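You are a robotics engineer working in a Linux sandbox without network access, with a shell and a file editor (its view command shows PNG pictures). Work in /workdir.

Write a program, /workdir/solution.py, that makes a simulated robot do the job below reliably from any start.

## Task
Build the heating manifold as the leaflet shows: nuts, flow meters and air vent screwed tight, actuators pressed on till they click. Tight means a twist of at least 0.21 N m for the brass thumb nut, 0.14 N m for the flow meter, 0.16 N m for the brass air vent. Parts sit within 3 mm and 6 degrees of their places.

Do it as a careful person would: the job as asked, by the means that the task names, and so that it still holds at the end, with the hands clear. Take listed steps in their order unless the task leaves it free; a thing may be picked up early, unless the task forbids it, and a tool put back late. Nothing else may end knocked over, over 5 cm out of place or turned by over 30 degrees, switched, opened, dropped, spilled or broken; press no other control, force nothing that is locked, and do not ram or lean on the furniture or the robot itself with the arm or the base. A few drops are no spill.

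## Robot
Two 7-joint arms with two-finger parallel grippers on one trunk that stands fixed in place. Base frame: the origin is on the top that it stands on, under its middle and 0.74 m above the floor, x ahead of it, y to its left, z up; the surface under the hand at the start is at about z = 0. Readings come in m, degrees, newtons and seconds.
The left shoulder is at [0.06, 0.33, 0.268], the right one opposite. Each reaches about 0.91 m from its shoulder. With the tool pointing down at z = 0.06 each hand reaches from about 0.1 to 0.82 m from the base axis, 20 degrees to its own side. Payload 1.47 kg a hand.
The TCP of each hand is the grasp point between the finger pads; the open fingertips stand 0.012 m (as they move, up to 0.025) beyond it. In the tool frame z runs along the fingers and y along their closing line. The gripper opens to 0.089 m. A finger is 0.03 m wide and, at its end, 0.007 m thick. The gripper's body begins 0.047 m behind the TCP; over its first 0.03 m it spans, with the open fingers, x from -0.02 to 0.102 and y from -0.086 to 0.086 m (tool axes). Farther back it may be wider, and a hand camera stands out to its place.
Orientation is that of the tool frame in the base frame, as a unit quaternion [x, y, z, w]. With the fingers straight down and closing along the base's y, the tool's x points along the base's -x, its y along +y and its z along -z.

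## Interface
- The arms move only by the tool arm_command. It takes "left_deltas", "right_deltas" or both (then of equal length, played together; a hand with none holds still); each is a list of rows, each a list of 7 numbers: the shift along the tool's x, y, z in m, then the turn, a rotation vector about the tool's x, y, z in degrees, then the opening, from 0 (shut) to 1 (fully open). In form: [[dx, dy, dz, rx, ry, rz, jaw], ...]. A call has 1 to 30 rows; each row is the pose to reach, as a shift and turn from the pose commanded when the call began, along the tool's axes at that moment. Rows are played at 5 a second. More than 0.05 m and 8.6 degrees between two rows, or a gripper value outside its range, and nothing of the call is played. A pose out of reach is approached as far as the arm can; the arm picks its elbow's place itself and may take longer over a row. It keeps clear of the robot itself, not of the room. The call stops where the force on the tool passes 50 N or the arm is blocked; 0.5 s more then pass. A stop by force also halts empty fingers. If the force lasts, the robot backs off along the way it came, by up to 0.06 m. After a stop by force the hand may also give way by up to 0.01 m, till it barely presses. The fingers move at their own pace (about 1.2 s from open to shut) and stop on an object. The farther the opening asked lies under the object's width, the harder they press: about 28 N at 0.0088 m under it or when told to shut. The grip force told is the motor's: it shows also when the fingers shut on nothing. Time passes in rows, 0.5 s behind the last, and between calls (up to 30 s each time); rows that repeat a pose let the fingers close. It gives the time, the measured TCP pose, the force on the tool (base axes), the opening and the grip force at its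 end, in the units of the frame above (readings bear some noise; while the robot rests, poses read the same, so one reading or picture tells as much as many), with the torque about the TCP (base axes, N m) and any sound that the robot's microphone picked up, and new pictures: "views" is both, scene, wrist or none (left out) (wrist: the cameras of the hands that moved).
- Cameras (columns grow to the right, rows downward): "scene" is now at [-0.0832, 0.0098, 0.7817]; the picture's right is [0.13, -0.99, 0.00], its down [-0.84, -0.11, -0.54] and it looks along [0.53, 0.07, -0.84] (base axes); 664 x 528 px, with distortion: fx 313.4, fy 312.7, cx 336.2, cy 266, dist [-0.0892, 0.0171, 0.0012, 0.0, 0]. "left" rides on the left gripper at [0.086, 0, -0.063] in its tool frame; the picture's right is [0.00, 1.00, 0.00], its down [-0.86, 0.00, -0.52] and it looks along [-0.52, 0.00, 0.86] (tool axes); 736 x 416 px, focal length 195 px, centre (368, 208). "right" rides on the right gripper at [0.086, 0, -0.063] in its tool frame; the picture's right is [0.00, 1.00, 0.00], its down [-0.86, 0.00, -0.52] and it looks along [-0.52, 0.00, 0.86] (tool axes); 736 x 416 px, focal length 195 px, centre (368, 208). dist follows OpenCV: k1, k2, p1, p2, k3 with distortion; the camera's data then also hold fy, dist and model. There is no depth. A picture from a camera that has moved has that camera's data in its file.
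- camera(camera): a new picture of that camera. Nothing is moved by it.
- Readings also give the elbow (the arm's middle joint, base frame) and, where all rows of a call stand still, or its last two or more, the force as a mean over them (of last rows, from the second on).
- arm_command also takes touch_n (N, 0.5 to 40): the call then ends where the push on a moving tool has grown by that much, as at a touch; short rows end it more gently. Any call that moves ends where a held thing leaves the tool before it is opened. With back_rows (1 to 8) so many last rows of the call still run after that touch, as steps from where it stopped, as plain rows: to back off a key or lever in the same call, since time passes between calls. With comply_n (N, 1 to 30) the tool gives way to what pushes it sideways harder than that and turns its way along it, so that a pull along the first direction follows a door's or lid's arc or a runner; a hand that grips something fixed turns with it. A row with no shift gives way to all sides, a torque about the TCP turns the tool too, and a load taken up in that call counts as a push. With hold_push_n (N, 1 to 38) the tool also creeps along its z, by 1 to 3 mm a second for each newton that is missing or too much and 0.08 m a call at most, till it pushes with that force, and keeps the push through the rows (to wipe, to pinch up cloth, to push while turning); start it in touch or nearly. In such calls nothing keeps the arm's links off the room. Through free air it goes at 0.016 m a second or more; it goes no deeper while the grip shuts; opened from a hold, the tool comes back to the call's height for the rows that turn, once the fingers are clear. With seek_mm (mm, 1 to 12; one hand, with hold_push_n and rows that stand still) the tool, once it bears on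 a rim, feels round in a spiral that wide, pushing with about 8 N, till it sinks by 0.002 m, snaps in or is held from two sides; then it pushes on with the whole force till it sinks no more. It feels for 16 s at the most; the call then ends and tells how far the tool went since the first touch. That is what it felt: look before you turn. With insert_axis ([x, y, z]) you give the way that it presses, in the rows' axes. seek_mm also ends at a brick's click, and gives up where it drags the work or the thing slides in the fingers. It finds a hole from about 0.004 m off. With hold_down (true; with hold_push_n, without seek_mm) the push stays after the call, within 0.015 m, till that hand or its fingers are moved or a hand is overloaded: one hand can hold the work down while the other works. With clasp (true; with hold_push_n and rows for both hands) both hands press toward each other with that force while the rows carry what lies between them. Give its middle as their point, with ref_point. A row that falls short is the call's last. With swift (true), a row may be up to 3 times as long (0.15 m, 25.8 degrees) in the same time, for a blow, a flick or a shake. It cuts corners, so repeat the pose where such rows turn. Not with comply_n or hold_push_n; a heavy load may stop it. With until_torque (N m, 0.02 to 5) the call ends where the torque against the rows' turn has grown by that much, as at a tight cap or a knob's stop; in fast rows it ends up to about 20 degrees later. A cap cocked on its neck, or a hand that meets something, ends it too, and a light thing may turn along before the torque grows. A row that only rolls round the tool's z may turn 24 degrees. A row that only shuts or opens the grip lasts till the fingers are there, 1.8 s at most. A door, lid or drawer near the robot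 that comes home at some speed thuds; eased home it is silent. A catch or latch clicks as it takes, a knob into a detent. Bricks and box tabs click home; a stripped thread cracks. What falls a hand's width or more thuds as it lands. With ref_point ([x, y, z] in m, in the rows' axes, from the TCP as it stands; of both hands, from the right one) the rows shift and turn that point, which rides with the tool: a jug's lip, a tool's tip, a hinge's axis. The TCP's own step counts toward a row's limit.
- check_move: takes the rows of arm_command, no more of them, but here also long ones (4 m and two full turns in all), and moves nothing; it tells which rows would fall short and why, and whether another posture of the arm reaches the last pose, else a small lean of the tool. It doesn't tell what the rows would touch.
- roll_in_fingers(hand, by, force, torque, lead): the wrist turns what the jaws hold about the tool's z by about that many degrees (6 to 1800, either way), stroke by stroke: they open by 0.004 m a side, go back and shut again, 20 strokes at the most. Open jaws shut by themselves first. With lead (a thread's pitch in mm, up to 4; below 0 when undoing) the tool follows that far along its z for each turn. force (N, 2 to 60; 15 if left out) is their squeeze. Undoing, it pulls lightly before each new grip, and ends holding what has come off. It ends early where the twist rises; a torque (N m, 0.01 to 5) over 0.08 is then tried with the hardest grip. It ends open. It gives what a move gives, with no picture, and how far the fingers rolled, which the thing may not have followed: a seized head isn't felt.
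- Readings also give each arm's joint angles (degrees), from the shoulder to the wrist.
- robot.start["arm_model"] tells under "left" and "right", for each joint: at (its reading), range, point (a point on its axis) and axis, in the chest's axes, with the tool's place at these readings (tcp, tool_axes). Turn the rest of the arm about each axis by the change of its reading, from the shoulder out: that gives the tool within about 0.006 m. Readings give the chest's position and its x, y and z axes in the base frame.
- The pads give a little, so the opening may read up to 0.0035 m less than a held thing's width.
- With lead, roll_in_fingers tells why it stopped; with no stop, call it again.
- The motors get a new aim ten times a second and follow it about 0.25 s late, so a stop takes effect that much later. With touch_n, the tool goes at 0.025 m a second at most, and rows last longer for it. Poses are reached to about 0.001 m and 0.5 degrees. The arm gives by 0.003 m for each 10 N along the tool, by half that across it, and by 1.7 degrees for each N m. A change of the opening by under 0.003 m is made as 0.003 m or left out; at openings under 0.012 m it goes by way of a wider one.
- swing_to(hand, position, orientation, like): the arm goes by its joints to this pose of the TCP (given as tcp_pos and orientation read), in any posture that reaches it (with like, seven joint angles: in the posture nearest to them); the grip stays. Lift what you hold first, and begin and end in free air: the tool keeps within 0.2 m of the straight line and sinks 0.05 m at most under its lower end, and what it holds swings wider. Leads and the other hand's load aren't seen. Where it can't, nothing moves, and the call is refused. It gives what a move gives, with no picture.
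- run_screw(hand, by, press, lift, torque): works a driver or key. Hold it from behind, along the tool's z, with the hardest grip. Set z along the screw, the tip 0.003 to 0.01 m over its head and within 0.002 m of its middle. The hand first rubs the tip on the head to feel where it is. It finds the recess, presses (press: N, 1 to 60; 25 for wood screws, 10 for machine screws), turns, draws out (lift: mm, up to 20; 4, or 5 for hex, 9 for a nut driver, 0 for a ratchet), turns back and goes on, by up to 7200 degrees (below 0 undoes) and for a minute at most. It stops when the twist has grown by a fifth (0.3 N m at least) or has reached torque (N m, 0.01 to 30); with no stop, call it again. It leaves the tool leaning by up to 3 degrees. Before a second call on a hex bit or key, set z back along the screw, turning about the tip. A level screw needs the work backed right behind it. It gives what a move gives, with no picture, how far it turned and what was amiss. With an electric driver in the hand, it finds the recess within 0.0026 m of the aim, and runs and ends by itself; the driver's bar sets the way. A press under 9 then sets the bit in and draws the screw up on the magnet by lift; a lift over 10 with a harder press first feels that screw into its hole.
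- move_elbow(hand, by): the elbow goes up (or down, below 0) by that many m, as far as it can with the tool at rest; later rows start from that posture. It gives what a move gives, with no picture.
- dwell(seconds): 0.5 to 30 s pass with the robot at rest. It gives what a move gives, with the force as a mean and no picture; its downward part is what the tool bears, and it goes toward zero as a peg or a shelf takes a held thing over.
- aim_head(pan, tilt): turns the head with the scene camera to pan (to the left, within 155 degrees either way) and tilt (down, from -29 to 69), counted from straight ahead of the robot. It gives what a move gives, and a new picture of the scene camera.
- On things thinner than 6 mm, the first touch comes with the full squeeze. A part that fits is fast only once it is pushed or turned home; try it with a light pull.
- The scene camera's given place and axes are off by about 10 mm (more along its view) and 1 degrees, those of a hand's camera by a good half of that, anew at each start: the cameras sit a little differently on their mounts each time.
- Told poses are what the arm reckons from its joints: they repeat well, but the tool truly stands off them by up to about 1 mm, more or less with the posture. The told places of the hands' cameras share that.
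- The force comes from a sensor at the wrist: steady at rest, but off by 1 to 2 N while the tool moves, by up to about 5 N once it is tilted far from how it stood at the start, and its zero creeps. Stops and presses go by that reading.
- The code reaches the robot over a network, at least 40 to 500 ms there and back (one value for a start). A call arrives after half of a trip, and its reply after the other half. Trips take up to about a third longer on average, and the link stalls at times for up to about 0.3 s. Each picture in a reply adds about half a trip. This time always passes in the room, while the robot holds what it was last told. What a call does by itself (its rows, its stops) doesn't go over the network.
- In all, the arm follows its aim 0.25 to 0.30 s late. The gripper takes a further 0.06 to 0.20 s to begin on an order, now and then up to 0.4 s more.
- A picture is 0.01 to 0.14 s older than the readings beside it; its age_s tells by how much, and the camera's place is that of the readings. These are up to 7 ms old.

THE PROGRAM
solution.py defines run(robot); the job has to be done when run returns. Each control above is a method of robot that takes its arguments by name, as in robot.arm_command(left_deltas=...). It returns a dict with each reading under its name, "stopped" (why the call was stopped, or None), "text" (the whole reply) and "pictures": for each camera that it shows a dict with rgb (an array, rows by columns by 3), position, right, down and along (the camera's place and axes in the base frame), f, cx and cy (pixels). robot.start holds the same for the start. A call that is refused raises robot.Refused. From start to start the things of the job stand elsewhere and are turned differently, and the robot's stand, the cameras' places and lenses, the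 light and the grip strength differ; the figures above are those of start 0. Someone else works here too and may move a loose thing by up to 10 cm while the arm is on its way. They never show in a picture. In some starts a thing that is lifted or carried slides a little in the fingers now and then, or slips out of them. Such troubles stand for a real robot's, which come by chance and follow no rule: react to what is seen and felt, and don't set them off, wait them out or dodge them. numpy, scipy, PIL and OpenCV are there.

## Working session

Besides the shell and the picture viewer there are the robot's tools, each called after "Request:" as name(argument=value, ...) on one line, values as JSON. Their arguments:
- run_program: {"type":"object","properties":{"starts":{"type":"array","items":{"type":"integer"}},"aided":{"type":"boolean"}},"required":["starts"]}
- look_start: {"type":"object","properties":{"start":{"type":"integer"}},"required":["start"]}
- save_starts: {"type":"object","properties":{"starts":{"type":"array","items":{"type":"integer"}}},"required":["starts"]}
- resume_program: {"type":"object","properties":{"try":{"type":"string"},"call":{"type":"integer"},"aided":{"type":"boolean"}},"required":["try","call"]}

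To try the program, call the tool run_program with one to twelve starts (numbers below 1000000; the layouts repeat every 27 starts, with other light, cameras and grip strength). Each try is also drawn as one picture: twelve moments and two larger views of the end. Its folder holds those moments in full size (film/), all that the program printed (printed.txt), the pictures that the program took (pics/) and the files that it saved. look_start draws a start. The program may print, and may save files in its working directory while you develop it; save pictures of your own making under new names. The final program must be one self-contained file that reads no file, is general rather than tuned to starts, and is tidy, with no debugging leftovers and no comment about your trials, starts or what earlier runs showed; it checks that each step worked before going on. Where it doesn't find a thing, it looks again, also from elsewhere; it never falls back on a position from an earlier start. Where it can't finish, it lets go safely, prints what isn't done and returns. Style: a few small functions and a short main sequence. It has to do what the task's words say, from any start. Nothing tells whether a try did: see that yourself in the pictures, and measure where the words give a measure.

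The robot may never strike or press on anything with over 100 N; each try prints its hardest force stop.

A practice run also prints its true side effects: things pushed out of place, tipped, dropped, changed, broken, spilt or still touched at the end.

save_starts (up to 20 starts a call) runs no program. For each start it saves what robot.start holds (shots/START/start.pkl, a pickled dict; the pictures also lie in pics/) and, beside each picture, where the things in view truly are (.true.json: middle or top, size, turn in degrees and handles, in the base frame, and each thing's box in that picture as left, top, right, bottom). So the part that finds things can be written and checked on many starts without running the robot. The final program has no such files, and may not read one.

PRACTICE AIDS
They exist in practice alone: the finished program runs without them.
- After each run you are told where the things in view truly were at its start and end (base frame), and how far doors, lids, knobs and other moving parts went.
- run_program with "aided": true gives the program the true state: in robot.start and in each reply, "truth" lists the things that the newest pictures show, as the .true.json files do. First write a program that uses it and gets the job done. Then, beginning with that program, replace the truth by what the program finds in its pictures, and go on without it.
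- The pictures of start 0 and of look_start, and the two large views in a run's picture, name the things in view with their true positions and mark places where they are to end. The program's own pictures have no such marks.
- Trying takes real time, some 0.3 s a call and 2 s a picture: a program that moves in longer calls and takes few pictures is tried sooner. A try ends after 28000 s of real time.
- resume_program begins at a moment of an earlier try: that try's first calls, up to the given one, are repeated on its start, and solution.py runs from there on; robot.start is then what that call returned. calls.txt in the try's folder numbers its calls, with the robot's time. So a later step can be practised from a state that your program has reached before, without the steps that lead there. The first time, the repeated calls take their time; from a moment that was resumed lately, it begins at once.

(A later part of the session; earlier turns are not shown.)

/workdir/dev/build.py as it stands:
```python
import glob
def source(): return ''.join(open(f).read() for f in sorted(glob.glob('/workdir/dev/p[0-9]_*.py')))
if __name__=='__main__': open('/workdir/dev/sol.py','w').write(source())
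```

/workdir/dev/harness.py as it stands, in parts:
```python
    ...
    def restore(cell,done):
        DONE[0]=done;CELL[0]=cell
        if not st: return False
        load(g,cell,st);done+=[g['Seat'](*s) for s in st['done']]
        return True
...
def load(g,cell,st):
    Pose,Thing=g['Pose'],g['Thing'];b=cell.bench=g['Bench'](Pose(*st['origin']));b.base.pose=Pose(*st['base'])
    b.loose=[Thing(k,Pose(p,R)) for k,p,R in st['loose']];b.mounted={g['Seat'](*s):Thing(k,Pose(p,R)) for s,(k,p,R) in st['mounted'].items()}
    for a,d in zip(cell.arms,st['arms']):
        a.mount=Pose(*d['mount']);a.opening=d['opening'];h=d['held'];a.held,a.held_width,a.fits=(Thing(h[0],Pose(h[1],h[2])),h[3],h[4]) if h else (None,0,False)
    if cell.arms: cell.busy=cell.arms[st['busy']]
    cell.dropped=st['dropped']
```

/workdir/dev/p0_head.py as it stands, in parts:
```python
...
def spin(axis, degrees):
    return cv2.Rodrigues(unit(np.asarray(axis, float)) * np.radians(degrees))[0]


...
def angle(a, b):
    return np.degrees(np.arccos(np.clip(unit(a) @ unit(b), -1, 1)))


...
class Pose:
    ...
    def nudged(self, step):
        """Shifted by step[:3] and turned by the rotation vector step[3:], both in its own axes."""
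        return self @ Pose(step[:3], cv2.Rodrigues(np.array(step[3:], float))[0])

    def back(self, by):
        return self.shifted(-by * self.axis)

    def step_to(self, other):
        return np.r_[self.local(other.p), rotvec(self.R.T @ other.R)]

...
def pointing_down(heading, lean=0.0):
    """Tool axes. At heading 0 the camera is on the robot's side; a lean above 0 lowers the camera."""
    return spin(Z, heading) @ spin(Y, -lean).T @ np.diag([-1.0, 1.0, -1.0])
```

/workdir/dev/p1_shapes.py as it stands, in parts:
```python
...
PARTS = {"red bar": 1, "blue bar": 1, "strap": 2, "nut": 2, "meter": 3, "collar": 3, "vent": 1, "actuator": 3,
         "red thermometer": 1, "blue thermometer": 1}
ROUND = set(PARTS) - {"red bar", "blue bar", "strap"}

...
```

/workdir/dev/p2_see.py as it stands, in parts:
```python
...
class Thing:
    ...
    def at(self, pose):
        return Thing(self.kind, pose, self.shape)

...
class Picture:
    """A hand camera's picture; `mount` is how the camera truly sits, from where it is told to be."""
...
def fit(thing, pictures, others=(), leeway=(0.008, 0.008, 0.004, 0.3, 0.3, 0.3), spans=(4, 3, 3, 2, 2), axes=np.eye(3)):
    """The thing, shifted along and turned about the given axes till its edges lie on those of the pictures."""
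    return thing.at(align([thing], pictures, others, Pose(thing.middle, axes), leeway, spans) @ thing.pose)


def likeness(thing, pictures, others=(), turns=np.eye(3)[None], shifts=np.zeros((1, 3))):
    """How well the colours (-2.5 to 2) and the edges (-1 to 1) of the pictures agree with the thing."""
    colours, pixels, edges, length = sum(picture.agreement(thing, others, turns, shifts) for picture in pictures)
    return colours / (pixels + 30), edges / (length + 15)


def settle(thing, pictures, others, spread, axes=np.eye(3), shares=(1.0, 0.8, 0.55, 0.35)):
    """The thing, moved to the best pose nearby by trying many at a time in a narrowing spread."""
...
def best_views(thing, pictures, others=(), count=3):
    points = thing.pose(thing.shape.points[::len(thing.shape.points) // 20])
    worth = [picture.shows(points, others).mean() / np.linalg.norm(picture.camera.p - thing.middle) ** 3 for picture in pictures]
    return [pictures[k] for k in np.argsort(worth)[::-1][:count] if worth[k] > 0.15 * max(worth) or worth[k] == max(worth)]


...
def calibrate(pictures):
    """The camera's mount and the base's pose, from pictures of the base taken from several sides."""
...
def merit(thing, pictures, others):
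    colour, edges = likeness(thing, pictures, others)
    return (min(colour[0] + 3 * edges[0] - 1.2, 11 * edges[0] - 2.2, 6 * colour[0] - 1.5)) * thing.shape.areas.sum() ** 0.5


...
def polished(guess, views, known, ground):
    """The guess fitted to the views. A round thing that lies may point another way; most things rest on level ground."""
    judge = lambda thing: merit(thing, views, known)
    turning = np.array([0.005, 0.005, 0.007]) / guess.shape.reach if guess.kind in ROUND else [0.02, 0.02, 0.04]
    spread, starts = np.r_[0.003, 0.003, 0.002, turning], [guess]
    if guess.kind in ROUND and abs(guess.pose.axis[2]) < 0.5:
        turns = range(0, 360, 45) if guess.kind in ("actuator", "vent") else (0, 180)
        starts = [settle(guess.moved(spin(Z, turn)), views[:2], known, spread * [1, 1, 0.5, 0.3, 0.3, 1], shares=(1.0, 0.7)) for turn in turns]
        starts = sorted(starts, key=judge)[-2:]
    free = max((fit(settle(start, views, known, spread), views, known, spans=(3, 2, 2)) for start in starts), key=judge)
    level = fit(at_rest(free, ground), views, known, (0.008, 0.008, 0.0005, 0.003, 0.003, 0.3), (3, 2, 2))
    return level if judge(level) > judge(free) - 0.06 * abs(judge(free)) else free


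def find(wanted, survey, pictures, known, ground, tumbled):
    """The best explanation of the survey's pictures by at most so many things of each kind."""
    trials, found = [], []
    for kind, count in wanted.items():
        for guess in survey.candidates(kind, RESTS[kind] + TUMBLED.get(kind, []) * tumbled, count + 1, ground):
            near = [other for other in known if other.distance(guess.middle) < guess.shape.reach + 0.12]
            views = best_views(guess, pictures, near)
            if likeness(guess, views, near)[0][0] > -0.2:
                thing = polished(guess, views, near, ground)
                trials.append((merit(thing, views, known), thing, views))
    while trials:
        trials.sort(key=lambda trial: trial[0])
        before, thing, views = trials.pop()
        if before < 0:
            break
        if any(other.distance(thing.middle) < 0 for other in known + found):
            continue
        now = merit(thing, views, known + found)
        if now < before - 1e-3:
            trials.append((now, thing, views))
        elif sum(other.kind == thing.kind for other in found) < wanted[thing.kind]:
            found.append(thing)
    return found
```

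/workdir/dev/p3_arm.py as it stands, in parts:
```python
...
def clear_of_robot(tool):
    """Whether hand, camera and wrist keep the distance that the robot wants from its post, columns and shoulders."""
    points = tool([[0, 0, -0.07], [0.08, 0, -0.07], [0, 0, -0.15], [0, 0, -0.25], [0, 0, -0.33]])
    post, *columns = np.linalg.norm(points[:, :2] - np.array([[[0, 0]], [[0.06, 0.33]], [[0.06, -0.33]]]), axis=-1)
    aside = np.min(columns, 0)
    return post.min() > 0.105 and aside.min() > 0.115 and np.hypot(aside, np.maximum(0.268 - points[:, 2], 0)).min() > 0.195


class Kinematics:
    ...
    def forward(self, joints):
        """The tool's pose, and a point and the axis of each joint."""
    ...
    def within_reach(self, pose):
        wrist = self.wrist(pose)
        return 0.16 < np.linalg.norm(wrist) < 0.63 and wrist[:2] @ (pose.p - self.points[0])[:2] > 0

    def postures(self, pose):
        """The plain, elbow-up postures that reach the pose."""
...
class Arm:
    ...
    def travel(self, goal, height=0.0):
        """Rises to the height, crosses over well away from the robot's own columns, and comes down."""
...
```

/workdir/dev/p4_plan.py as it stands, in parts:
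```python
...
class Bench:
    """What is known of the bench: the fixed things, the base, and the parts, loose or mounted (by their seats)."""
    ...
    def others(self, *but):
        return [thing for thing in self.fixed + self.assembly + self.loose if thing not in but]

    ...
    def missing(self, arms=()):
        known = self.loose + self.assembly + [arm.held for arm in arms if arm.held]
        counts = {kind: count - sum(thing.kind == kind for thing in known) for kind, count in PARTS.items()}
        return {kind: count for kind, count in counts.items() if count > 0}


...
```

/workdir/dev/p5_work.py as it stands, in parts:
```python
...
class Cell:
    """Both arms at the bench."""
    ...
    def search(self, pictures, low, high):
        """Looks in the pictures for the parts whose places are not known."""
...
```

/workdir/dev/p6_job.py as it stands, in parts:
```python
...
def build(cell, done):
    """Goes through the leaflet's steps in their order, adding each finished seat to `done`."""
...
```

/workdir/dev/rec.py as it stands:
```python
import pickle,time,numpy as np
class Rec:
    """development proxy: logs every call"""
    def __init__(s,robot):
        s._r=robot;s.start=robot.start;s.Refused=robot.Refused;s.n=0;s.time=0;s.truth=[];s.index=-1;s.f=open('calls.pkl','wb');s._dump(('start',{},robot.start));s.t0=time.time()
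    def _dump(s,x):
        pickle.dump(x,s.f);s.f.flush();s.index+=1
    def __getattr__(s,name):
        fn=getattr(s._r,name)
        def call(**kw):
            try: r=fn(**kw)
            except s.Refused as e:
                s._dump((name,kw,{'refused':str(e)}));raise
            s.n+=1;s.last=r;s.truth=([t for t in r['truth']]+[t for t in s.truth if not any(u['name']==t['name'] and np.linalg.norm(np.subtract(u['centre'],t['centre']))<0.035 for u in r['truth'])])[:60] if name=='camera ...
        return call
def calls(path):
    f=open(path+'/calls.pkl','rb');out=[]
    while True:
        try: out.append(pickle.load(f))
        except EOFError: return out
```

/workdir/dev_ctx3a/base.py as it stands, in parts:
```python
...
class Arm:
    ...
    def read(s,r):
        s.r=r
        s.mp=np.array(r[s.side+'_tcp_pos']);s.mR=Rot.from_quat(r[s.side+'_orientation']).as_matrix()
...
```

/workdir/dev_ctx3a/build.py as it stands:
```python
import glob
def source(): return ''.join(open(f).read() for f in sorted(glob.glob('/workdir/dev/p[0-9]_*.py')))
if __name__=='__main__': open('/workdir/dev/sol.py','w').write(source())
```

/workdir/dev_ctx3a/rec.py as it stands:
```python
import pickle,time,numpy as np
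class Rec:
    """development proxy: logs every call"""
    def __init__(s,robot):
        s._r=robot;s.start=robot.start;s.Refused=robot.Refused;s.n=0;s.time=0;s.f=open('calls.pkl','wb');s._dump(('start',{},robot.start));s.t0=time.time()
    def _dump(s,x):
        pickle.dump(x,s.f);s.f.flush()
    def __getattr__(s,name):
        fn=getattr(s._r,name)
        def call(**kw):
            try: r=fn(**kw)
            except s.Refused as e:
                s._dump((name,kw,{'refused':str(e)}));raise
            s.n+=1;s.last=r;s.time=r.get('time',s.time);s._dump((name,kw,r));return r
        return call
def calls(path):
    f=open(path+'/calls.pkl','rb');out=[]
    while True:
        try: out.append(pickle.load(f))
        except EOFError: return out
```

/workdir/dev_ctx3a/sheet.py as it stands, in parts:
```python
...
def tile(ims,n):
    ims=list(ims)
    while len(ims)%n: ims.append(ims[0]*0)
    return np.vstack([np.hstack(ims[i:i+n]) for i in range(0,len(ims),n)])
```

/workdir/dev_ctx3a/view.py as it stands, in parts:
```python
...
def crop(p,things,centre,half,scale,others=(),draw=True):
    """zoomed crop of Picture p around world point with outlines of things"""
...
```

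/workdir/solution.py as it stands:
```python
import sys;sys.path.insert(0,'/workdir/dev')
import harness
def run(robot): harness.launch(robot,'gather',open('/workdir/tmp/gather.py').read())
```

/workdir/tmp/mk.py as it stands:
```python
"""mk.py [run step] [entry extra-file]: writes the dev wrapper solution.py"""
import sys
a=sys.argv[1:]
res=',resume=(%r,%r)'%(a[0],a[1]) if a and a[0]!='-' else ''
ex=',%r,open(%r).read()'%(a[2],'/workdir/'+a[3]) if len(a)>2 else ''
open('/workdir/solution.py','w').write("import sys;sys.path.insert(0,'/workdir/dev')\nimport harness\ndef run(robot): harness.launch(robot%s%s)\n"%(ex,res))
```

```bash
cd /workdir; python3 - <<'E'
p='dev/p2_see.py';s=open(p).read()
s=s.replace('''    return (min(colour[0] + 3 * edges[0] - 1.2, 11 * edges[0] - 2.2, 6 * colour[0] - 1.5)) * thing.shape.areas.sum() ** 0.5''',
'''    limits = [] if "bar" in thing.kind else [11 * edges[0] - 2.2, 6 * colour[0] - 1.5]
    return min([colour[0] + 3 * edges[0] - 1.2 - 0.5 * ("bar" in thing.kind)] + limits) * thing.shape.areas.sum() ** 0.5''')
s=s.replace('''    free = max((fit(settle(start, views, known, spread)''','''    if "bar" in guess.kind:
        starts.append(guess.at(guess.pose @ Pose(R=spin(Z, 180))))
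    free = max((fit(settle(start, views, known, spread)''')
open(p,'w').write(s)
E
cat > dev/ev.py <<'E'
"""offline evaluation helpers; exec'd on top of the built source"""
import sys,time,pickle,os;sys.path.insert(0,'/workdir/dev')
import build,ds,view
exec(build.source())
def seen(t): return '%s(%d,%d,%d|%d)'%(t.kind,*np.round(t.middle*1000),round(angle(t.pose.axis,Z)))
def record(*a): pass
def checkpoint(*a): pass
def setup(k,recal=False):
    d=ds.get(k);f='/workdir/tmp/cal_%d.pkl'%k
    if recal or not os.path.exists(f):
        out={}
        for side,a in(('left',0),('right',4)):
            m,b,miss=calibrate([Picture(p,FULL_OPEN,Pose()) for p in d['pics'][a:a+4]]);out[side]=(m.p,m.R,b.p,b.R,miss)
        pickle.dump(out,open(f,'wb'))
    c=pickle.load(open(f,'rb'));d['cal']=c
    d['pic']=lambda i:Picture(d['pics'][i],FULL_OPEN,Pose(*c[d['pics'][i]['side']][:2]))
    b0,b1=Pose(*c['left'][2:4]),Pose(*c['right'][2:4]);d['bench']=Bench(b0.nudged(b0.step_to(b1)/2))
    d['nsurvey']=20 if k!=5 else 20
    if d['looks']:
        d['nsurvey']=min(20,len(d['pics']))
    return d
def fake_cell(bench):
    c=Cell.__new__(Cell);c.bench=bench;c.arms=[];c.dropped=False;return c
def match(t,truth):
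    us=[u for u in truth if u['kind']==t.kind]
    u=min(us,key=lambda u:np.linalg.norm(u['centre']-t.middle)) if us else None
    if u is None or np.linalg.norm(u['centre']-t.middle)>0.03: return None
    return u
def errors(t,u):
    e=(t.middle-u['centre'])*1000;dt=angle(t.pose.axis,Z)-u['tilt'];dy=0
    if t.kind not in ROUND:
        dy=(np.degrees(np.arctan2(t.pose.R[1,0],t.pose.R[0,0]))-u['yaw']+180)%360-180
        if t.kind=='strap': dy=(dy+90)%180-90
    return e,dt,dy
def save_things(f,ts): pickle.dump([(t.kind,t.pose.p,t.pose.R) for t in ts],open(f,'wb'))
def load_things(f): return [Thing(k,Pose(p,R)) for k,p,R in pickle.load(open(f,'rb'))]
def pmap(fn,items):
    import multiprocessing as mp
    cv2.setNumThreads(1)
    with mp.get_context('fork').Pool(2) as pool:
        for r in pool.imap(fn,items): yield r
E
cat > tmp/ev1.py <<'E'
exec(open('/workdir/dev/ev.py').read())
def one(k):
    d=setup(k);b=d['bench'];ps=[d['pic'](i) for i in range(20)];t0=time.process_time()
    fake_cell(b).search(ps,b.low,b.high);out=['L%d %.0fs missing %s miss %.2f %.2f'%(k,time.process_time()-t0,b.missing(),d['cal']['left'][4],d['cal']['right'][4])]
    used=[]
    for t in b.loose:
        u=match(t,d['truth']);oth=b.others(t);c,e=np.ravel(likeness(t,best_views(t,ps,oth),oth))
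        if u is None:
            if sum(v['kind']==t.kind for v in d['truth'])>=PARTS[t.kind] or c+3*e<2.0: out.append('   ?? %s c%.2f e%.2f'%(seen(t),c,e))
            continue
        used.append(id(u));err,dt,dy=errors(t,u)
        if np.abs(err).max()>3.5 or abs(dt)>12 or abs(dy)>4: out.append('   %s err %s dt %.0f dy %.0f c%.2f e%.2f'%(seen(t),np.round(err,1),dt,dy,c,e))
    out+=['   NOT FOUND %s %s tilt %d'%(u['kind'],u['centre'],u['tilt']) for u in d['truth'] if id(u) not in used and u['kind']!='base']
    save_things('/workdir/tmp/found_%d.pkl'%k,b.loose)
    return '\n'.join(out)
for r in pmap(one,[int(a) for a in sys.argv[1:]] or range(27)): print(r,flush=True)
E
export OMP_NUM_THREADS=1 OPENBLAS_NUM_THREADS=1; time python3 tmp/ev1.py
```

```text
L0 25s missing {} miss 0.28 0.35
   strap(199,257,11|4) err [-0.1  1.2 -0.8] dt 0 dy -90 c1.61 e0.58
   strap(243,-55,11|2) err [-1.7  0.2 -3.2] dt -1 dy 90 c1.43 e0.57
   collar(415,-375,15|14) err [-1.6 -0.2 -0.7] dt 14 dy 0 c1.74 e0.48
L1 23s missing {} miss 0.35 0.33
   strap(195,103,11|4) err [-0.2  0.2 -1.5] dt -0 dy 89 c1.50 e0.68
   strap(265,-184,13|3) err [-0.4  0.1 -0.7] dt 1 dy -90 c1.54 e0.60
L2 26s missing {} miss 0.31 0.33
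   strap(187,-148,9|7) err [-9.2 -1.4 -2.6] dt 3 dy 89 c1.65 e0.63
   strap(219,47,12|4) err [ 0.4  0.6 -1.1] dt -1 dy -90 c1.16 e0.67
L3 30s missing {} miss 0.31 0.40
   strap(157,89,11|7) err [-1.9  0.  -2.5] dt -3 dy -90 c1.69 e0.71
   strap(217,133,14|3) err [-1.3  0.  -2.7] dt 3 dy -90 c1.44 e0.70
   nut(226,-301,15|12) err [-1.4  0.8 -1.4] dt 12 dy 0 c1.64 e0.67
   ?? actuator(406,-425,24|114) c0.95 e0.22
L4 27s missing {} miss 0.31 0.36
   strap(170,118,12|6) err [0.6 0.3 0.3] dt 2 dy 90 c1.79 e0.71
   strap(148,-21,10|4) err [ 0.5  0.2 -1.7] dt 0 dy 90 c1.49 e0.61
L5 34s missing {} miss 0.36 0.36
   strap(273,-96,16|0) err [-0.1 -0.3 -0.8] dt 0 dy 90 c1.48 e0.63
   strap(247,194,13|3) err [-0.3  0.5 -1.2] dt -0 dy 90 c1.15 e0.71
L6 27s missing {} miss 0.34 0.30
   strap(221,-40,11|5) err [-0.5  0.2 -0.9] dt 1 dy -90 c1.73 e0.64
   strap(268,-135,16|0) err [ 0.1  0.1 -1. ] dt 0 dy -90 c1.48 e0.70
L7 27s missing {} miss 0.36 0.32
   strap(267,-35,16|0) err [-0.6 -0.3 -1.1] dt 0 dy 90 c1.38 e0.56
   strap(245,163,16|0) err [-0.4  0.3 -0.6] dt 0 dy -90 c1.37 e0.51
L8 26s missing {} miss 0.33 0.35
   strap(400,248,17|0) err [-0.1 -0.3  0.3] dt 0 dy 90 c1.47 e0.69
   strap(218,77,15|3) err [0.1 0.9 3. ] dt -2 dy -90 c1.67 e0.46
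L9 29s missing {} miss 0.35 0.33
   strap(204,-122,12|4) err [-0.9  0.6  0.1] dt -0 dy -89 c1.69 e0.62
   strap(212,189,12|4) err [-1.3 -0.  -0.1] dt -0 dy -89 c1.32 e0.62
L10 29s missing {} miss 0.36 0.36
   strap(210,157,12|6) err [-0.2  0.1 -0.9] dt -2 dy -90 c1.03 e0.72
   strap(241,-36,13|4) err [-1.6  0.1 -0.5] dt 0 dy 90 c1.66 e0.50
L11 29s missing {} miss 0.28 0.30
   strap(145,187,10|4) err [-0.9  0.7 -2.1] dt 0 dy 89 c1.80 e0.64
   strap(205,-103,16|0) err [ 0.3  0.  -0.8] dt 0 dy -90 c1.53 e0.55
L12 25s missing {} miss 0.32 0.32
   strap(235,99,13|5) err [ 1.2  1.2 -0.8] dt -0 dy 89 c1.14 e0.68
   strap(235,-67,20|5) err [-1.7  1.3  5.6] dt -0 dy 90 c1.63 e0.35
L13 26s missing {} miss 0.35 0.35
   strap(225,43,17|6) err [-3.   0.5  3.8] dt 2 dy -90 c1.81 e0.49
   strap(230,-50,11|7) err [-0.4  0.9 -1.9] dt 4 dy -90 c1.43 e0.49
L14 28s missing {} miss 0.29 0.30
   strap(379,226,16|0) err [ 1.4 -0.3 -0.5] dt 0 dy -90 c1.82 e0.58
   strap(165,145,15|3) err [ 1.8 -1.2  2.9] dt -1 dy -89 c1.46 e0.51
   red thermometer(160,-346,21|27) err [-1.7  5.7 -3.8] dt 27 dy 0 c1.51 e0.53
   meter(226,-243,16|103) err [-0.3  2.8 -4. ] dt 6 dy 0 c1.25 e0.33
L15 27s missing {} miss 0.32 0.29
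   strap(257,-134,16|0) err [ 0.  -0.8 -1.5] dt 0 dy 89 c1.61 e0.61
   strap(241,149,16|0) err [ 0.5 -0.2 -1. ] dt 0 dy -90 c1.33 e0.69
L16 27s missing {} miss 0.35 0.30
   strap(235,67,17|0) err [ 0.7 -0.8 -0.3] dt 0 dy 90 c1.59 e0.63
   strap(174,195,16|0) err [ 1.1 -1.  -0.7] dt 0 dy -90 c1.48 e0.63
L17 27s missing {} miss 0.30 0.32
   red bar(434,286,46|4) err [-0.5 -2.6 -2.4] dt -14 dy -0 c1.13 e0.37
   strap(202,81,11|4) err [-1.3 -0.2 -0.9] dt 0 dy 90 c1.76 e0.65
   strap(199,143,10|4) err [-1.2  0.4 -1.8] dt 0 dy 90 c1.63 e0.66
L18 31s missing {} miss 0.36 0.33
   strap(192,-20,14|9) err [-0.7 -1.3  1.2] dt 6 dy -90 c1.76 e0.67
   strap(168,368,16|10) err [-0.4  0.3 -0.6] dt 10 dy 89 c1.79 e0.62
L19 28s missing {} miss 0.35 0.38
   strap(202,-215,10|3) err [-1.2  0.2 -3.3] dt -4 dy -90 c1.83 e0.67
   strap(241,35,19|4) err [-1.2  0.3  6. ] dt 1 dy 90 c1.55 e0.43
L20 26s missing {} miss 0.30 0.31
   strap(153,193,12|4) err [-0.2 -0.3 -0.5] dt -1 dy 89 c1.71 e0.54
   strap(192,22,11|3) err [-1.3  0.2 -3. ] dt -0 dy 90 c1.62 e0.52
L21 28s missing {} miss 0.37 0.37
   ?? red bar(407,246,51|2) c1.01 e0.36
   ?? blue bar(406,335,49|1) c0.85 e0.44
   strap(219,81,11|9) err [-1.8 -0.  -1. ] dt 5 dy -90 c1.72 e0.60
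   strap(268,-85,16|0) err [-0.5  0.3 -1. ] dt 0 dy 90 c1.29 e0.69
   NOT FOUND red bar [0.408 0.335 0.051] tilt 0
   NOT FOUND blue bar [0.408 0.245 0.051] tilt 0
L22 23s missing {} miss 0.39 0.36
   strap(268,-36,16|0) err [-0.3 -0.5 -1.1] dt 0 dy 90 c1.22 e0.67
   strap(211,90,16|0) err [ 0.3  0.4 -0.6] dt 0 dy 90 c1.18 e0.64
L23 25s missing {} miss 0.31 0.35
   strap(195,-330,10|6) err [1.1 2.8 0.3] dt 1 dy -90 c1.77 e0.57
   strap(228,112,17|4) err [-0.9 -0.3  4. ] dt 0 dy 90 c1.69 e0.52
L24 26s missing {} miss 0.27 0.32
   strap(215,-191,16|0) err [ 0.4 -0.8 -1. ] dt 0 dy 90 c1.69 e0.61
   strap(144,77,12|4) err [-0.2 -0.4 -0.1] dt 0 dy -90 c1.32 e0.60
L25 25s missing {} miss 0.40 0.37
   strap(153,15,11|5) err [-1.  -0.4 -0.6] dt 1 dy 89 c1.32 e0.68
   strap(218,-85,16|0) err [-0.2 -0.1 -0.8] dt 0 dy 90 c1.26 e0.70
L26 29s missing {} miss 0.29 0.33
   strap(141,28,10|11) err [-2.2 -2.7 -2.4] dt 7 dy -90 c1.65 e0.67
   strap(165,-147,11|5) err [-0.6 -1.3 -2.1] dt -0 dy -90 c1.10 e0.64
real	7m40.419s
user	14m44.660s
sys	0m4.203s
```

```bash
cd /workdir; sed -i "s/if t.kind=='strap': dy=(dy+90)%180-90/if t.kind=='strap': dy=dy%180-90/" dev/ev.py; cat > tmp/v1.py <<'E'
exec(open('/workdir/dev/ev.py').read())
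k=int(sys.argv[1]);d=setup(k);b=d['bench'];b.loose=load_things('tmp/found_%d.pkl'%k);ps=[d['pic'](i) for i in range(20)];ims=[]
for t in b.loose:
    if 'bar' in t.kind:
        oth=[o for o in b.others(t) if o.kind not in PARTS];vs=best_views(t,ps,oth)
        for kind in('red bar','blue bar'):
            for fl in(0,180):
                h=Thing(kind,t.pose@Pose(R=spin(Z,fl)));h=fit(h,vs,oth);print(seen(h),fl,np.round(np.ravel(likeness(h,vs,oth)),2))
        ims+=[view.crop(p,[t],t.middle,130,1.4,oth) for p in vs]
cv2.imwrite('tmp/a.png',view.tile(ims,3))
E
python3 tmp/v1.py 21
```

```text
red bar(407,245,49|3) 0 [1.   0.41]
red bar(408,245,49|3) 180 [0.9 0.4]
blue bar(408,245,49|2) 0 [1.19 0.44]
blue bar(408,245,48|4) 180 [1.09 0.43]
red bar(407,335,50|1) 0 [1.08 0.47]
red bar(407,335,49|1) 180 [0.98 0.44]
blue bar(407,335,50|1) 0 [0.79 0.45]
blue bar(407,335,49|1) 180 [0.68 0.43]
```

View /workdir/tmp/a.png

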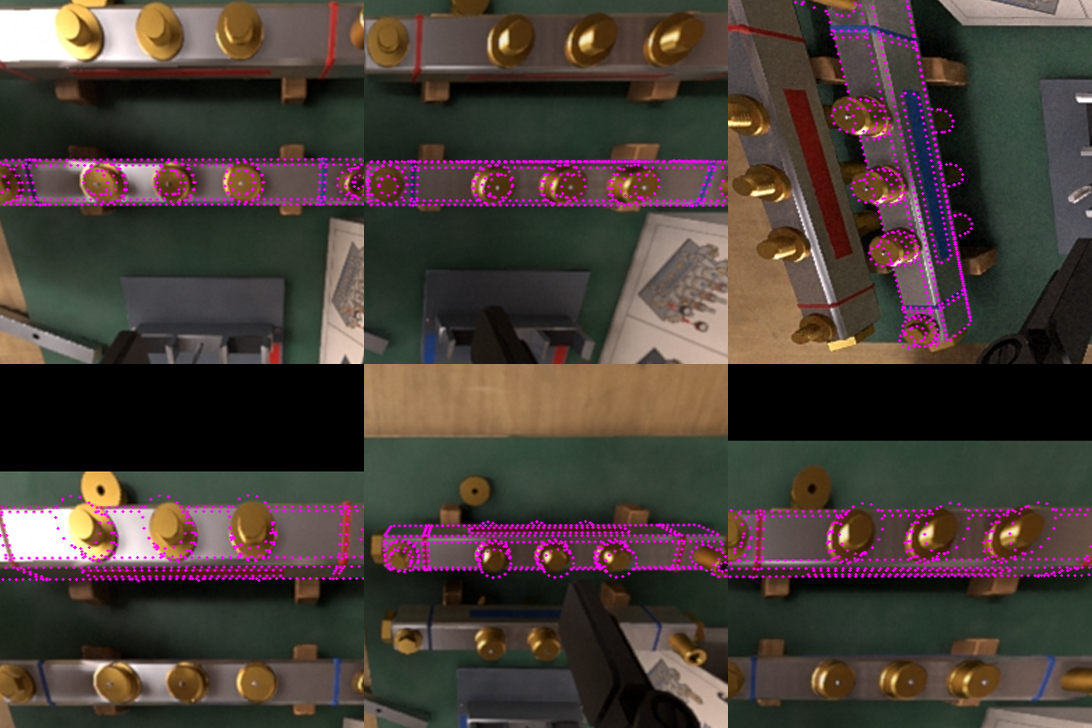

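```bash
cd /workdir; python3 - <<'E'
p='dev/p2_see.py';s=open(p).read()
s=s.replace('''    if "bar" in guess.kind:
        starts.append(guess.at(guess.pose @ Pose(R=spin(Z, 180))))
''','')
s=s.replace('''def find(wanted''','''def identified(bar, pictures, known):
    """The bar with the colour and the direction that the pictures bear out best."""
    options = [Thing(kind, bar.pose @ Pose(R=spin(Z, turn))) for kind in BARS for turn in (0, 180)]
    return max(options, key=lambda option: np.ravel(likeness(option, pictures, known)) @ [1, 2])


def find(wanted''')
s=s.replace('''                thing = polished(guess, views, near, ground)
                trials''','''                thing = polished(guess, views, near, ground)
                thing = identified(thing, pictures, known) if kind in BARS else thing
                trials''')
s=s.replace("< wanted[thing.kind]:","< wanted.get(thing.kind, 0):")
s=s.replace('''[] if "bar" in thing.kind else''','''[] if thing.kind in BARS else''').replace('''0.5 * ("bar" in thing.kind)''','0.5 * (thing.kind in BARS)')
open(p,'w').write(s)
p='dev/p1_shapes.py';s=open(p).read()
s=s.replace('''ROUND = set(PARTS) - {"red bar", "blue bar", "strap"}''','''BARS = ("red bar", "blue bar")
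ROUND = set(PARTS) - {*BARS, "strap"}''')
open(p,'w').write(s)
E
cat > tmp/probe.py <<'E'

def probe(robot):
    import pickle
    cell = Cell(robot); restore(cell, [])
    rng = np.random.default_rng(int(abs(robot.start["pictures"]["scene"]["position"][0]) * 1e6) % 99991)
    out = []
    for arm in cell.arms:
        cell.use(arm)
        for own in (1, -1, 0):
            stage = Pose([0.36, 0.12 * arm.sign * own, 0.16], pointing_down(0))
            arm.travel(stage, 0.25)
            centre = np.array([0.06, 0.33 * arm.sign * own, 0]) * abs(own)
            for k in range(230 if own else 90):
                phi = rng.uniform(-110, 110)
                p = centre + spin(Z, phi) @ X * (rng.uniform(0.09, 0.24) if own else rng.uniform(0.07, 0.18)) + Z * 0.03
                tilt, way = rng.uniform(0, 48), phi + rng.normal() * 50
                R = spin(spin(Z, way) @ Y, tilt) @ pointing_down(rng.uniform(-180, 180))
                goal = Pose(p, R)
                rows = [[*s[:3].tolist(), *np.degrees(s[3:]).tolist(), 0.55] for s in (arm.aim.step_to(q) for q in (goal.back(0.06), goal))]
                try:
                    r = robot.check_move(**{arm.side + "_deltas": rows})
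                except robot.Refused as e:
                    r = {"text": "refused " + str(e)}
                out.append((arm.side, own, p, R, arm.joints, {k: v for k, v in r.items() if k != "pictures"}))
            pickle.dump(out, open("probe.pkl", "wb"))
E
python3 tmp/mk.py - - probe tmp/probe.py; (OMP_NUM_THREADS=1 python3 tmp/ev1.py 21 0 1 2 17 > tmp/o1.txt 2>&1 &)
```

```text
(no output)
```

Request:
run_program(starts=[4,21])

```text
start 4: the program ran to its end; ended at 200 s after 1113 calls; force stops 0; side effects: none; picture: runs/022_start4/film.png
truly, at the start (base frame, m): red flow bar middle [0.358, 0.335, 0.051], turned 0.0 degrees; blue return bar middle [0.358, 0.245, 0.051], turned 0.0 degrees; clamp strap middle [0.147, -0.021, 0.012], turned 150.0 degrees; clamp strap middle [0.169, 0.118, 0.012], turned 87.0 degrees; red lock collar middle [0.429, -0.193, 0.016], turned 116.0 degrees; red lock collar middle [0.235, -0.081, 0.016], turned -62.0 degrees; red lock collar middle [0.16, -0.285, 0.016], turned -57.0 degrees; red thermometer middle [0.491, -0.424, 0.025], turned 60.0 degrees; blue thermometer middle [0.151, -0.221, 0.016], turned 77.0 degrees; brass thumb nut middle [0.215, 0.158, 0.016], turned 81.0 degrees; brass thumb nut middle [0.228, -0.135, 0.016], turned 96.0 degrees; flow meter middle [0.356, -0.218, 0.02], turned -24.0 degrees; flow meter middle [0.499, -0.271, 0.02], turned -29.0 degrees; flow meter middle [0.456, -0.308, 0.02], turned -13.0 degrees; brass air vent middle [0.311, -0.289, 0.024], turned -78.0 degrees; white actuator middle [0.527, -0.336, 0.03], turned 83.0 degrees
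truly, at the end (base frame, m): red flow bar middle [0.358, 0.335, 0.051], turned 0.0 degrees; blue return bar middle [0.358, 0.245, 0.051], turned 0.0 degrees; clamp strap middle [0.147, -0.021, 0.012], turned 150.0 degrees; clamp strap middle [0.169, 0.118, 0.012], turned 87.0 degrees; red lock collar middle [0.429, -0.193, 0.016], turned 116.0 degrees; red lock collar middle [0.235, -0.081, 0.016], turned -62.0 degrees; red lock collar middle [0.16, -0.285, 0.016], turned -57.0 degrees; red thermometer middle [0.491, -0.424, 0.025], turned 60.0 degrees; blue thermometer middle [0.151, -0.221, 0.016], turned 77.0 degrees; brass thumb nut middle [0.215, 0.158, 0.016], turned 81.0 degrees; brass thumb nut middle [0.228, -0.135, 0.016], turned 96.0 degrees; flow meter middle [0.356, -0.218, 0.02], turned -24.0 degrees; flow meter middle [0.499, -0.271, 0.02], turned -29.0 degrees; flow meter middle [0.456, -0.308, 0.02], turned -13.0 degrees; brass air vent middle [0.311, -0.289, 0.024], turned -78.0 degrees; white actuator middle [0.527, -0.336, 0.03], turned 83.0 degrees

start 21: the program ran to its end; ended at 153 s after 1113 calls; force stops 0; side effects: none; picture: runs/022_start21/film.png
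truly, at the start (base frame, m): red flow bar middle [0.408, 0.335, 0.051], turned 0.0 degrees; blue return bar middle [0.408, 0.245, 0.051], turned 0.0 degrees; clamp strap middle [0.221, 0.081, 0.012], turned 68.0 degrees; clamp strap middle [0.268, -0.085, 0.017], turned 0.0 degrees; red lock collar middle [0.333, -0.325, 0.016], turned -43.0 degrees; red lock collar middle [0.499, -0.446, 0.011], turned -24.0 degrees; red lock collar middle [0.461, -0.202, 0.016], turned -89.0 degrees; red thermometer middle [0.562, -0.379, 0.025], turned 106.0 degrees; blue thermometer middle [0.262, -0.401, 0.025], turned -123.0 degrees; brass thumb nut middle [0.343, 0.379, 0.016], turned -87.0 degrees; brass thumb nut middle [0.195, -0.3, 0.009], turned 59.0 degrees; flow meter middle [0.529, -0.261, 0.02], turned -74.0 degrees; flow meter middle [0.503, -0.341, 0.02], turned 147.0 degrees; flow meter middle [0.351, -0.191, 0.02], turned 152.0 degrees; brass air vent middle [0.434, -0.348, 0.025], turned 80.0 degrees; white actuator middle [0.262, -0.241, 0.03], turned -12.0 degrees
truly, at the end (base frame, m): red flow bar middle [0.408, 0.335, 0.051], turned 0.0 degrees; blue return bar middle [0.408, 0.245, 0.051], turned 0.0 degrees; clamp strap middle [0.221, 0.081, 0.012], turned 68.0 degrees; clamp strap middle [0.268, -0.085, 0.017], turned 0.0 degrees; red lock collar middle [0.333, -0.325, 0.016], turned -43.0 degrees; red lock collar middle [0.499, -0.446, 0.011], turned -24.0 degrees; red lock collar middle [0.461, -0.202, 0.016], turned -89.0 degrees; red thermometer middle [0.562, -0.379, 0.025], turned 106.0 degrees; blue thermometer middle [0.262, -0.401, 0.025], turned -123.0 degrees; brass thumb nut middle [0.343, 0.379, 0.016], turned -87.0 degrees; brass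 thumb nut middle [0.195, -0.3, 0.009], turned 59.0 degrees; flow meter middle [0.529, -0.261, 0.02], turned -74.0 degrees; flow meter middle [0.503, -0.341, 0.02], turned 147.0 degrees; flow meter middle [0.351, -0.191, 0.02], turned 152.0 degrees; brass air vent middle [0.434, -0.348, 0.025], turned 80.0 degrees; white actuator middle [0.262, -0.241, 0.03], turned -12.0 degrees
```

```bash
cd /workdir; cat tmp/o1.txt
python3 - <<'E'
import pickle,re,collections
D=pickle.load(open('/workdir/runs/022_start4/probe.pkl','rb'))+pickle.load(open('/workdir/runs/022_start21/probe.pkl','rb'))
print(D[0][5])
C=collections.Counter();ex={}
for d in D:
    for line in d[5]['text'].split('\n'):
        k=re.sub(r'-?[\d.]+','#',line);k=re.sub('left|right','S',k);C[k]+=1;ex[k]=line
for k,n in C.most_common(22): print(n,ex[k][:330])
E
```

```text
L21 30s missing {} miss 0.37 0.37
L0 29s missing {} miss 0.28 0.35
   collar(415,-375,15|14) err [-1.6 -0.2 -0.7] dt 14 dy 0 c1.74 e0.48
L1 27s missing {} miss 0.35 0.33
L2 27s missing {} miss 0.31 0.33
   strap(187,-148,9|7) err [-9.2 -1.4 -2.6] dt 3 dy -1 c1.65 e0.63
L17 28s missing {} miss 0.30 0.32
   red bar(434,286,46|4) err [-0.5 -2.6 -2.4] dt -14 dy -0 c1.13 e0.37
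{'stopped': None, 'text': "left hand would fall short: row 1, 2 (row 1: the arm would meet the robot's body; short by 0.012 m and 1.0 degrees; no clear posture reaches the last pose from here; it does with the tool turned by [-5.0, 14.0, 0.0] degrees about the base axes)", 'left hand would fall short': "row 1, 2 (row 1: the arm would meet the robot's body; short by 0.012 m and 1.0 degrees; no clear posture reaches the last pose from here; it does with the tool turned by [-5.0, 14.0, 0.0] degrees about the base axes)"}
721 every row is in reach
233 right hand would fall short: row 1, 2 (row 1: joint 2, 7 at its end (1 is at the shoulder); short by 0.066 m and 45.0 degrees; another posture of the arm reaches the last pose)
195 right hand would fall short: row 1, 2 (row 1: the arm is stretched; short by 0.1 m and 40.0 degrees; no clear posture reaches the last pose from here)
186 right hand would fall short: row 1, 2 (row 1: the arm would meet the other arm; short by 0.203 m and 32.0 degrees; no clear posture reaches the last pose from here)
97 right hand would fall short: row 1, 2 (row 1: the arm would meet the robot's body; short by 0.022 m and 7.0 degrees; no clear posture reaches the last pose from here)
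97 right hand would fall short: row 1, 2 (row 1: the arm would meet the other arm; short by 0.066 m and 10.0 degrees; no clear posture reaches the last pose from here; it does with the tool turned by [-18.0, -21.0, 13.0] degrees about the base axes)
84 right hand would fall short: row 2 (row 2: the arm would meet the robot's body; short by 0.02 m and 0.0 degrees; no clear posture reaches the last pose from here; it does with the tool turned by [24.0, 18.0, 1.0] degrees about the base axes)
81 right hand would fall short: row 1, 2 (row 1: the arm would meet the robot's body; short by 0.06 m and 11.0 degrees; another posture of the arm reaches the last pose)
78 right hand would fall short: row 1, 2 (row 1: the arm would meet the robot's body; short by 0.077 m and 23.0 degrees; no clear posture reaches the last pose from here; it does with the tool turned by [2.0, -14.0, -6.0] degrees about the base axes)
61 right hand would fall short: row 2 (row 2: the arm would meet the robot's body; short by 0.061 m and 1.0 degrees; no clear posture reaches the last pose from here)
60 right hand would fall short: row 1, 2 (row 1: joint 4 at its end (1 is at the shoulder); short by 0.251 m and 45.0 degrees; another posture of the arm reaches the last pose)
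50 right hand would fall short: row 1, 2 (row 1: the arm is stretched; short by 0.124 m and 74.0 degrees; no clear posture reaches the last pose from here; it does with the tool turned by [10.0, -7.0, -9.0] degrees about the base axes)
43 right hand would fall short: row 1, 2 (row 1: joint 2, 7 at its end (1 is at the shoulder); short by 0.064 m and 8.0 degrees; no clear posture reaches the last pose from here)
36 right hand would fall short: row 1, 2 (row 1: joint 7 at its end (1 is at the shoulder); short by 0.096 m and 37.0 degrees; no clear posture reaches the last pose from here)
33 right hand would fall short: row 2 (row 2: the arm would meet the robot's body; short by 0.046 m and 0.0 degrees; another posture of the arm reaches the last pose)
32 right hand would fall short: row 1, 2 (row 1: joint 2, 4 at its end (1 is at the shoulder); short by 0.147 m and 17.0 degrees; no clear posture reaches the last pose from here; it does with the tool turned by [-10.0, -11.0, -4.0] degrees about the base axes)
29 right hand would fall short: row 1, 2 (row 1: joint 4 at its end (1 is at the shoulder); short by 0.207 m and 55.0 degrees; no clear posture reaches the last pose from here; it does with the tool turned by [-21.0, 8.0, 20.0] degrees about the base axes)
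28 right hand would fall short: row 1, 2 (row 1: the arm would meet the other arm; short by 0.136 m and 24.0 degrees; another posture of the arm reaches the last pose)
22 right hand would fall short: row 2 (row 2: joint 2, 4 at its end (1 is at the shoulder); short by 0.061 m and 0.0 degrees; another posture of the arm reaches the last pose)
11 right hand would fall short: row 1, 2 (row 1: joint 2, 4, 7 at its end (1 is at the shoulder); short by 0.329 m and 107.0 degrees; another posture of the arm reaches the last pose)
5 right hand would fall short: row 2 (row 2: joint 2, 4 at its end (1 is at the shoulder); short by 0.057 m and 0.0 degrees; no clear posture reaches the last pose from here; it does with the tool turned by [-11.0, -10.0, 1.0] degrees about the base axes)
4 left hand would fall short: row 2 (row 2: the arm would meet the other arm; short by 0.057 m and 0.0 degrees; no clear posture reaches the last pose from here; it does with the tool turned by [-14.0, 1.0, 6.0] degrees about the base axes)
```

```bash
cd /workdir; cat > tmp/keep.py <<'E'
exec(open('/workdir/dev/ev.py').read())
from rec import calls
rows=[]
for run in('022_start4','022_start21'):
    st=calls('runs/'+run)[0][2];K={s:Kinematics(st,s) for s in('left','right')}
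    for side,own,p,R,j,r in pickle.load(open('runs/%s/probe.pkl'%run,'rb')):
        g=Pose(p,R);t=r['text'];ok='every row' in t or 'another posture' in t
        qs=K[side].postures(g);why=t.split('(row')[1][4:30] if '(row' in t else ''
        rows.append(dict(side=side,own=own,p=p,R=R,ok=ok,direct='every row' in t,q=qs[0] if qs else None,pts=K[side].forward(qs[0])[1] if qs else None,clear=clear_of_robot(g),why=why,within=K[side].within_reach(g)))
    print(np.round(K['left'].limits).tolist(),np.round(K['left'].points,3).tolist())
pickle.dump(rows,open('tmp/keep.pkl','wb'))
for own in(1,-1,0):
    C=collections.Counter((r['q'] is not None,r['clear'],r['ok']) for r in rows if r['own']==own)
    print(own,'(ik,clear,ok)',sorted(C.items()))
print(collections.Counter((r['q'] is not None,r['within']) for r in rows))
E
OMP_NUM_THREADS=1 python3 tmp/keep.py
```

```text
[[-175.0, 175.0], [-116.0, 118.0], [-175.0, 175.0], [-3.0, 181.0], [-175.0, 175.0], [-95.0, 178.0], [-175.0, 175.0]] [[0.06, 0.33, 0.268], [0.06, 0.33, 0.268], [0.073, 0.325, 0.561], [0.116, 0.296, 0.558], [0.397, 0.1, 0.478], [0.397, 0.1, 0.478], [0.459, 0.057, 0.381]]
[[-175.0, 175.0], [-116.0, 118.0], [-175.0, 175.0], [-3.0, 181.0], [-175.0, 175.0], [-95.0, 178.0], [-175.0, 175.0]] [[0.06, 0.33, 0.268], [0.06, 0.33, 0.268], [0.111, 0.298, 0.555], [0.149, 0.263, 0.544], [0.406, 0.026, 0.567], [0.406, 0.026, 0.567], [0.462, -0.026, 0.47]]
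1 (ik,clear,ok) [((False, np.False_, False), 157), ((False, np.False_, True), 119), ((False, np.True_, False), 8), ((False, np.True_, True), 101), ((True, np.False_, False), 44), ((True, np.False_, True), 55), ((True, np.True_, False), 36), ((True, np.True_, True), 400)]
-1 (ik,clear,ok) [((False, np.False_, False), 145), ((False, np.False_, True), 29), ((False, np.True_, False), 317), ((False, np.True_, True), 27), ((True, np.False_, False), 133), ((True, np.False_, True), 55), ((True, np.True_, False), 16), ((True, np.True_, True), 198)]
0 (ik,clear,ok) [((False, np.False_, False), 36), ((False, np.False_, True), 60), ((False, np.True_, False), 4), ((False, np.True_, True), 12), ((True, np.False_, False), 94), ((True, np.False_, True), 50), ((True, np.True_, False), 14), ((True, np.True_, True), 90)]
Counter({(True, np.True_): 1109, (False, np.False_): 893, (False, np.True_): 122, (True, np.False_): 76})
```

```bash
cd /workdir; cat > tmp/keep2.py <<'E'
import pickle,numpy as np
from scipy.optimize import minimize
rows=[r for r in pickle.load(open('tmp/keep.pkl','rb')) if r['q'] is not None]
P=np.array([r['p'] for r in rows]);R=np.array([r['R'] for r in rows]);ok=np.array([r['ok'] for r in rows]);own=np.array([r['own'] for r in rows])
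W=np.array([r['pts'][5] for r in rows]);E=np.array([r['pts'][3] for r in rows])
def dist(pts,x):
    # pts (N,K,3) -> distance to post, column, shoulder surfaces
    post=np.hypot(pts[...,0],pts[...,1])-x[0]
    rr=np.hypot(pts[...,0]-0.06,np.abs(pts[...,1])-0.33)
    col=np.hypot(rr,np.maximum(pts[...,2]-0.268,0))-x[1]
    sh=np.hypot(rr,np.maximum(x[3]-pts[...,2],0))-x[2]
    return np.stack([post,col,sh],-1)
names='post col sh shz | r_tip r_body y_body z_body r_cam x_cam z_cam r_fl r_w r_wrist r_fore'.split()
x0=np.array([0.06,0.07,0.14,0.268, 0.02,0.045,0.03,0.08,0.03,0.08,0.07,0.045,0.05,0.05,0.05])
def clear(x):
    loc=np.array([[0,0.025,0],[0,-0.025,0],[0,x[6],-x[7]],[0,-x[6],-x[7]],[x[9],0,-x[10]],[0,0,-0.13],[0,0,-0.18],[0,0,-0.25]])
    rad=np.array([x[4],x[4],x[5],x[5],x[8],x[11],x[11],x[12],x[13],x[14]])
    pts=np.concatenate([P[:,None]+loc@R.transpose(0,2,1),W[:,None],(0.7*W+0.3*E)[:,None]],1)
    return (dist(pts,x)-rad[None,:,None]).reshape(len(P),-1)
def loss(x):
    c=clear(x);s=-0.002*np.log(np.exp(-c/0.002).sum(1));z=np.where(ok,1,-1)*s/0.003
    return np.log1p(np.minimum(np.logaddexp(0,-z),50)).sum()+(((x-x0)/0.03)**2).sum()
res=minimize(lambda y:loss(y*0.01),x0*100,method='BFGS');x=res.x*0.01
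print(dict(zip([n for n in names if n!='|'],np.round(x,3))))
c=clear(x);m=c.min(1);print('false ok',((m>0)&~ok).sum(),'false no',((m<=0)&ok).sum(),'of',len(ok))
print('false ok margins',np.round(np.sort(m[(m>0)&~ok])*1000));print('false no',np.round(np.sort(m[(m<=0)&ok])*1000))
import collections
print(sorted(collections.Counter((int(k//3),int(k%3),int(o)) for k,o,mm in zip(c.argmin(1),own,m) if mm<0).items()))
for r,mm in zip(rows,m):
    if mm>0.008 and not r['ok']: print(r['side'],r['own'],np.round(r['p'],2),np.round(r['R'][:,2],2),np.round(r['q']),r['why'],round(mm*1000))
E
OMP_NUM_THREADS=1 python3 tmp/keep2.py
```

```text
{'post': np.float64(0.015), 'col': np.float64(0.044), 'sh': np.float64(0.117), 'shz': np.float64(0.267), 'r_tip': np.float64(0.02), 'r_body': np.float64(0.059), 'y_body': np.float64(0.045), 'z_body': np.float64(0.023), 'r_cam': np.float64(0.033), 'x_cam': np.float64(0.089), 'z_cam': np.float64(0.07), 'r_fl': np.float64(0.071), 'r_w': np.float64(0.037), 'r_wrist': np.float64(0.014), 'r_fore': np.float64(-0.037)}
false ok 33 false no 35 of 1185
false ok margins [ 0.  0.  0.  1.  1.  2.  2.  2.  2.  2.  3.  3.  3.  3.  4.  4.  5.  5.
  5.  7.  7.  9.  9. 12. 12. 14. 15. 15. 15. 17. 20. 22. 29.]
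false no [-32. -23. -19. -18. -18. -14. -13. -12. -10. -10.  -9.  -8.  -8.  -7.
  -6.  -6.  -6.  -6.  -5.  -5.  -5.  -4.  -4.  -4.  -4.  -4.  -3.  -2.
  -2.  -2.  -1.  -1.  -1.  -0.  -0.]
[((2, 0, -1), 2), ((2, 0, 0), 18), ((2, 0, 1), 1), ((2, 1, -1), 20), ((2, 1, 1), 19), ((3, 0, -1), 1), ((3, 0, 0), 37), ((3, 0, 1), 6), ((3, 1, -1), 13), ((3, 1, 1), 25), ((4, 0, -1), 2), ((4, 0, 0), 5), ((4, 0, 1), 5), ((4, 1, -1), 15), ((4, 1, 1), 6), ((5, 0, -1), 1), ((5, 0, 0), 2), ((5, 0, 1), 3), ((5, 1, -1), 1), ((6, 0, -1), 5), ((6, 0, 0), 1), ((6, 0, 1), 12), ((6, 2, -1), 87), ((6, 2, 0), 17), ((7, 0, 1), 4), ((7, 2, -1), 2), ((7, 2, 0), 25), ((8, 0, -1), 2), ((8, 0, 0), 1), ((8, 2, 0), 1)]
left 1 [0.05 0.13 0.03] [ 0.64  0.23 -0.74] [120.   3.   0. 157. -31.  59. -69.] the arm would meet the rob 15
left -1 [ 0.03 -0.13  0.03] [-0. -0. -1.] [ 97.  19.  -3. 130.   2.  32.  38.] the arm would meet the oth 17
left 0 [ 0.09 -0.07  0.03] [-0.09  0.4  -0.91] [ 85.  24.  -2. 119.   4.  61. 129.] the arm would meet the oth 9
left 0 [-0.   -0.1   0.03] [-0.07  0.18 -0.98] [ 97.  20.  -1. 126.   7.  45.   4.] the arm would meet the oth 22
right 0 [0.03 0.1  0.03] [ 0.1  -0.25 -0.96] [ 97.  22.  -1. 122.  -5.  51. -15.] the arm would meet the oth 12
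left -1 [ 0.17 -0.28  0.03] [-0.65  0.03 -0.76] [  67.   60.    1.   63.   36.   79. -137.] the arm would meet the rob 9
left 0 [ 0.06 -0.1   0.03] [-0.07  0.22 -0.97] [ 90.  20.  -2. 125.   5.  48.  19.] the arm would meet the oth 12
left 0 [ 0.08 -0.11  0.03] [ 0.08  0.16 -0.98] [ 90.  19.  -0. 127.  -6.  43. -69.] the arm would meet the oth 15
left 0 [-0.04 -0.15  0.03] [ 0.32  0.3  -0.9 ] [108.  37.  -0.  98. -13.  68. -97.] the arm would meet the oth 29
left 0 [-0.   -0.12  0.03] [ 0.4   0.52 -0.76] [ 106.   44.   -0.   90.  -14.   85. -126.] the arm would meet the oth 15
right 0 [0.   0.12 0.03] [ 0.12 -0.17 -0.98] [101.  22.  -2. 122.  -6.  46.  17.] the arm would meet the oth 20
right 0 [0.11 0.11 0.03] [-0.15 -0.24 -0.96] [ 82.  24.  -0. 120.   8.  52.  72.] the arm would meet the oth 14
```

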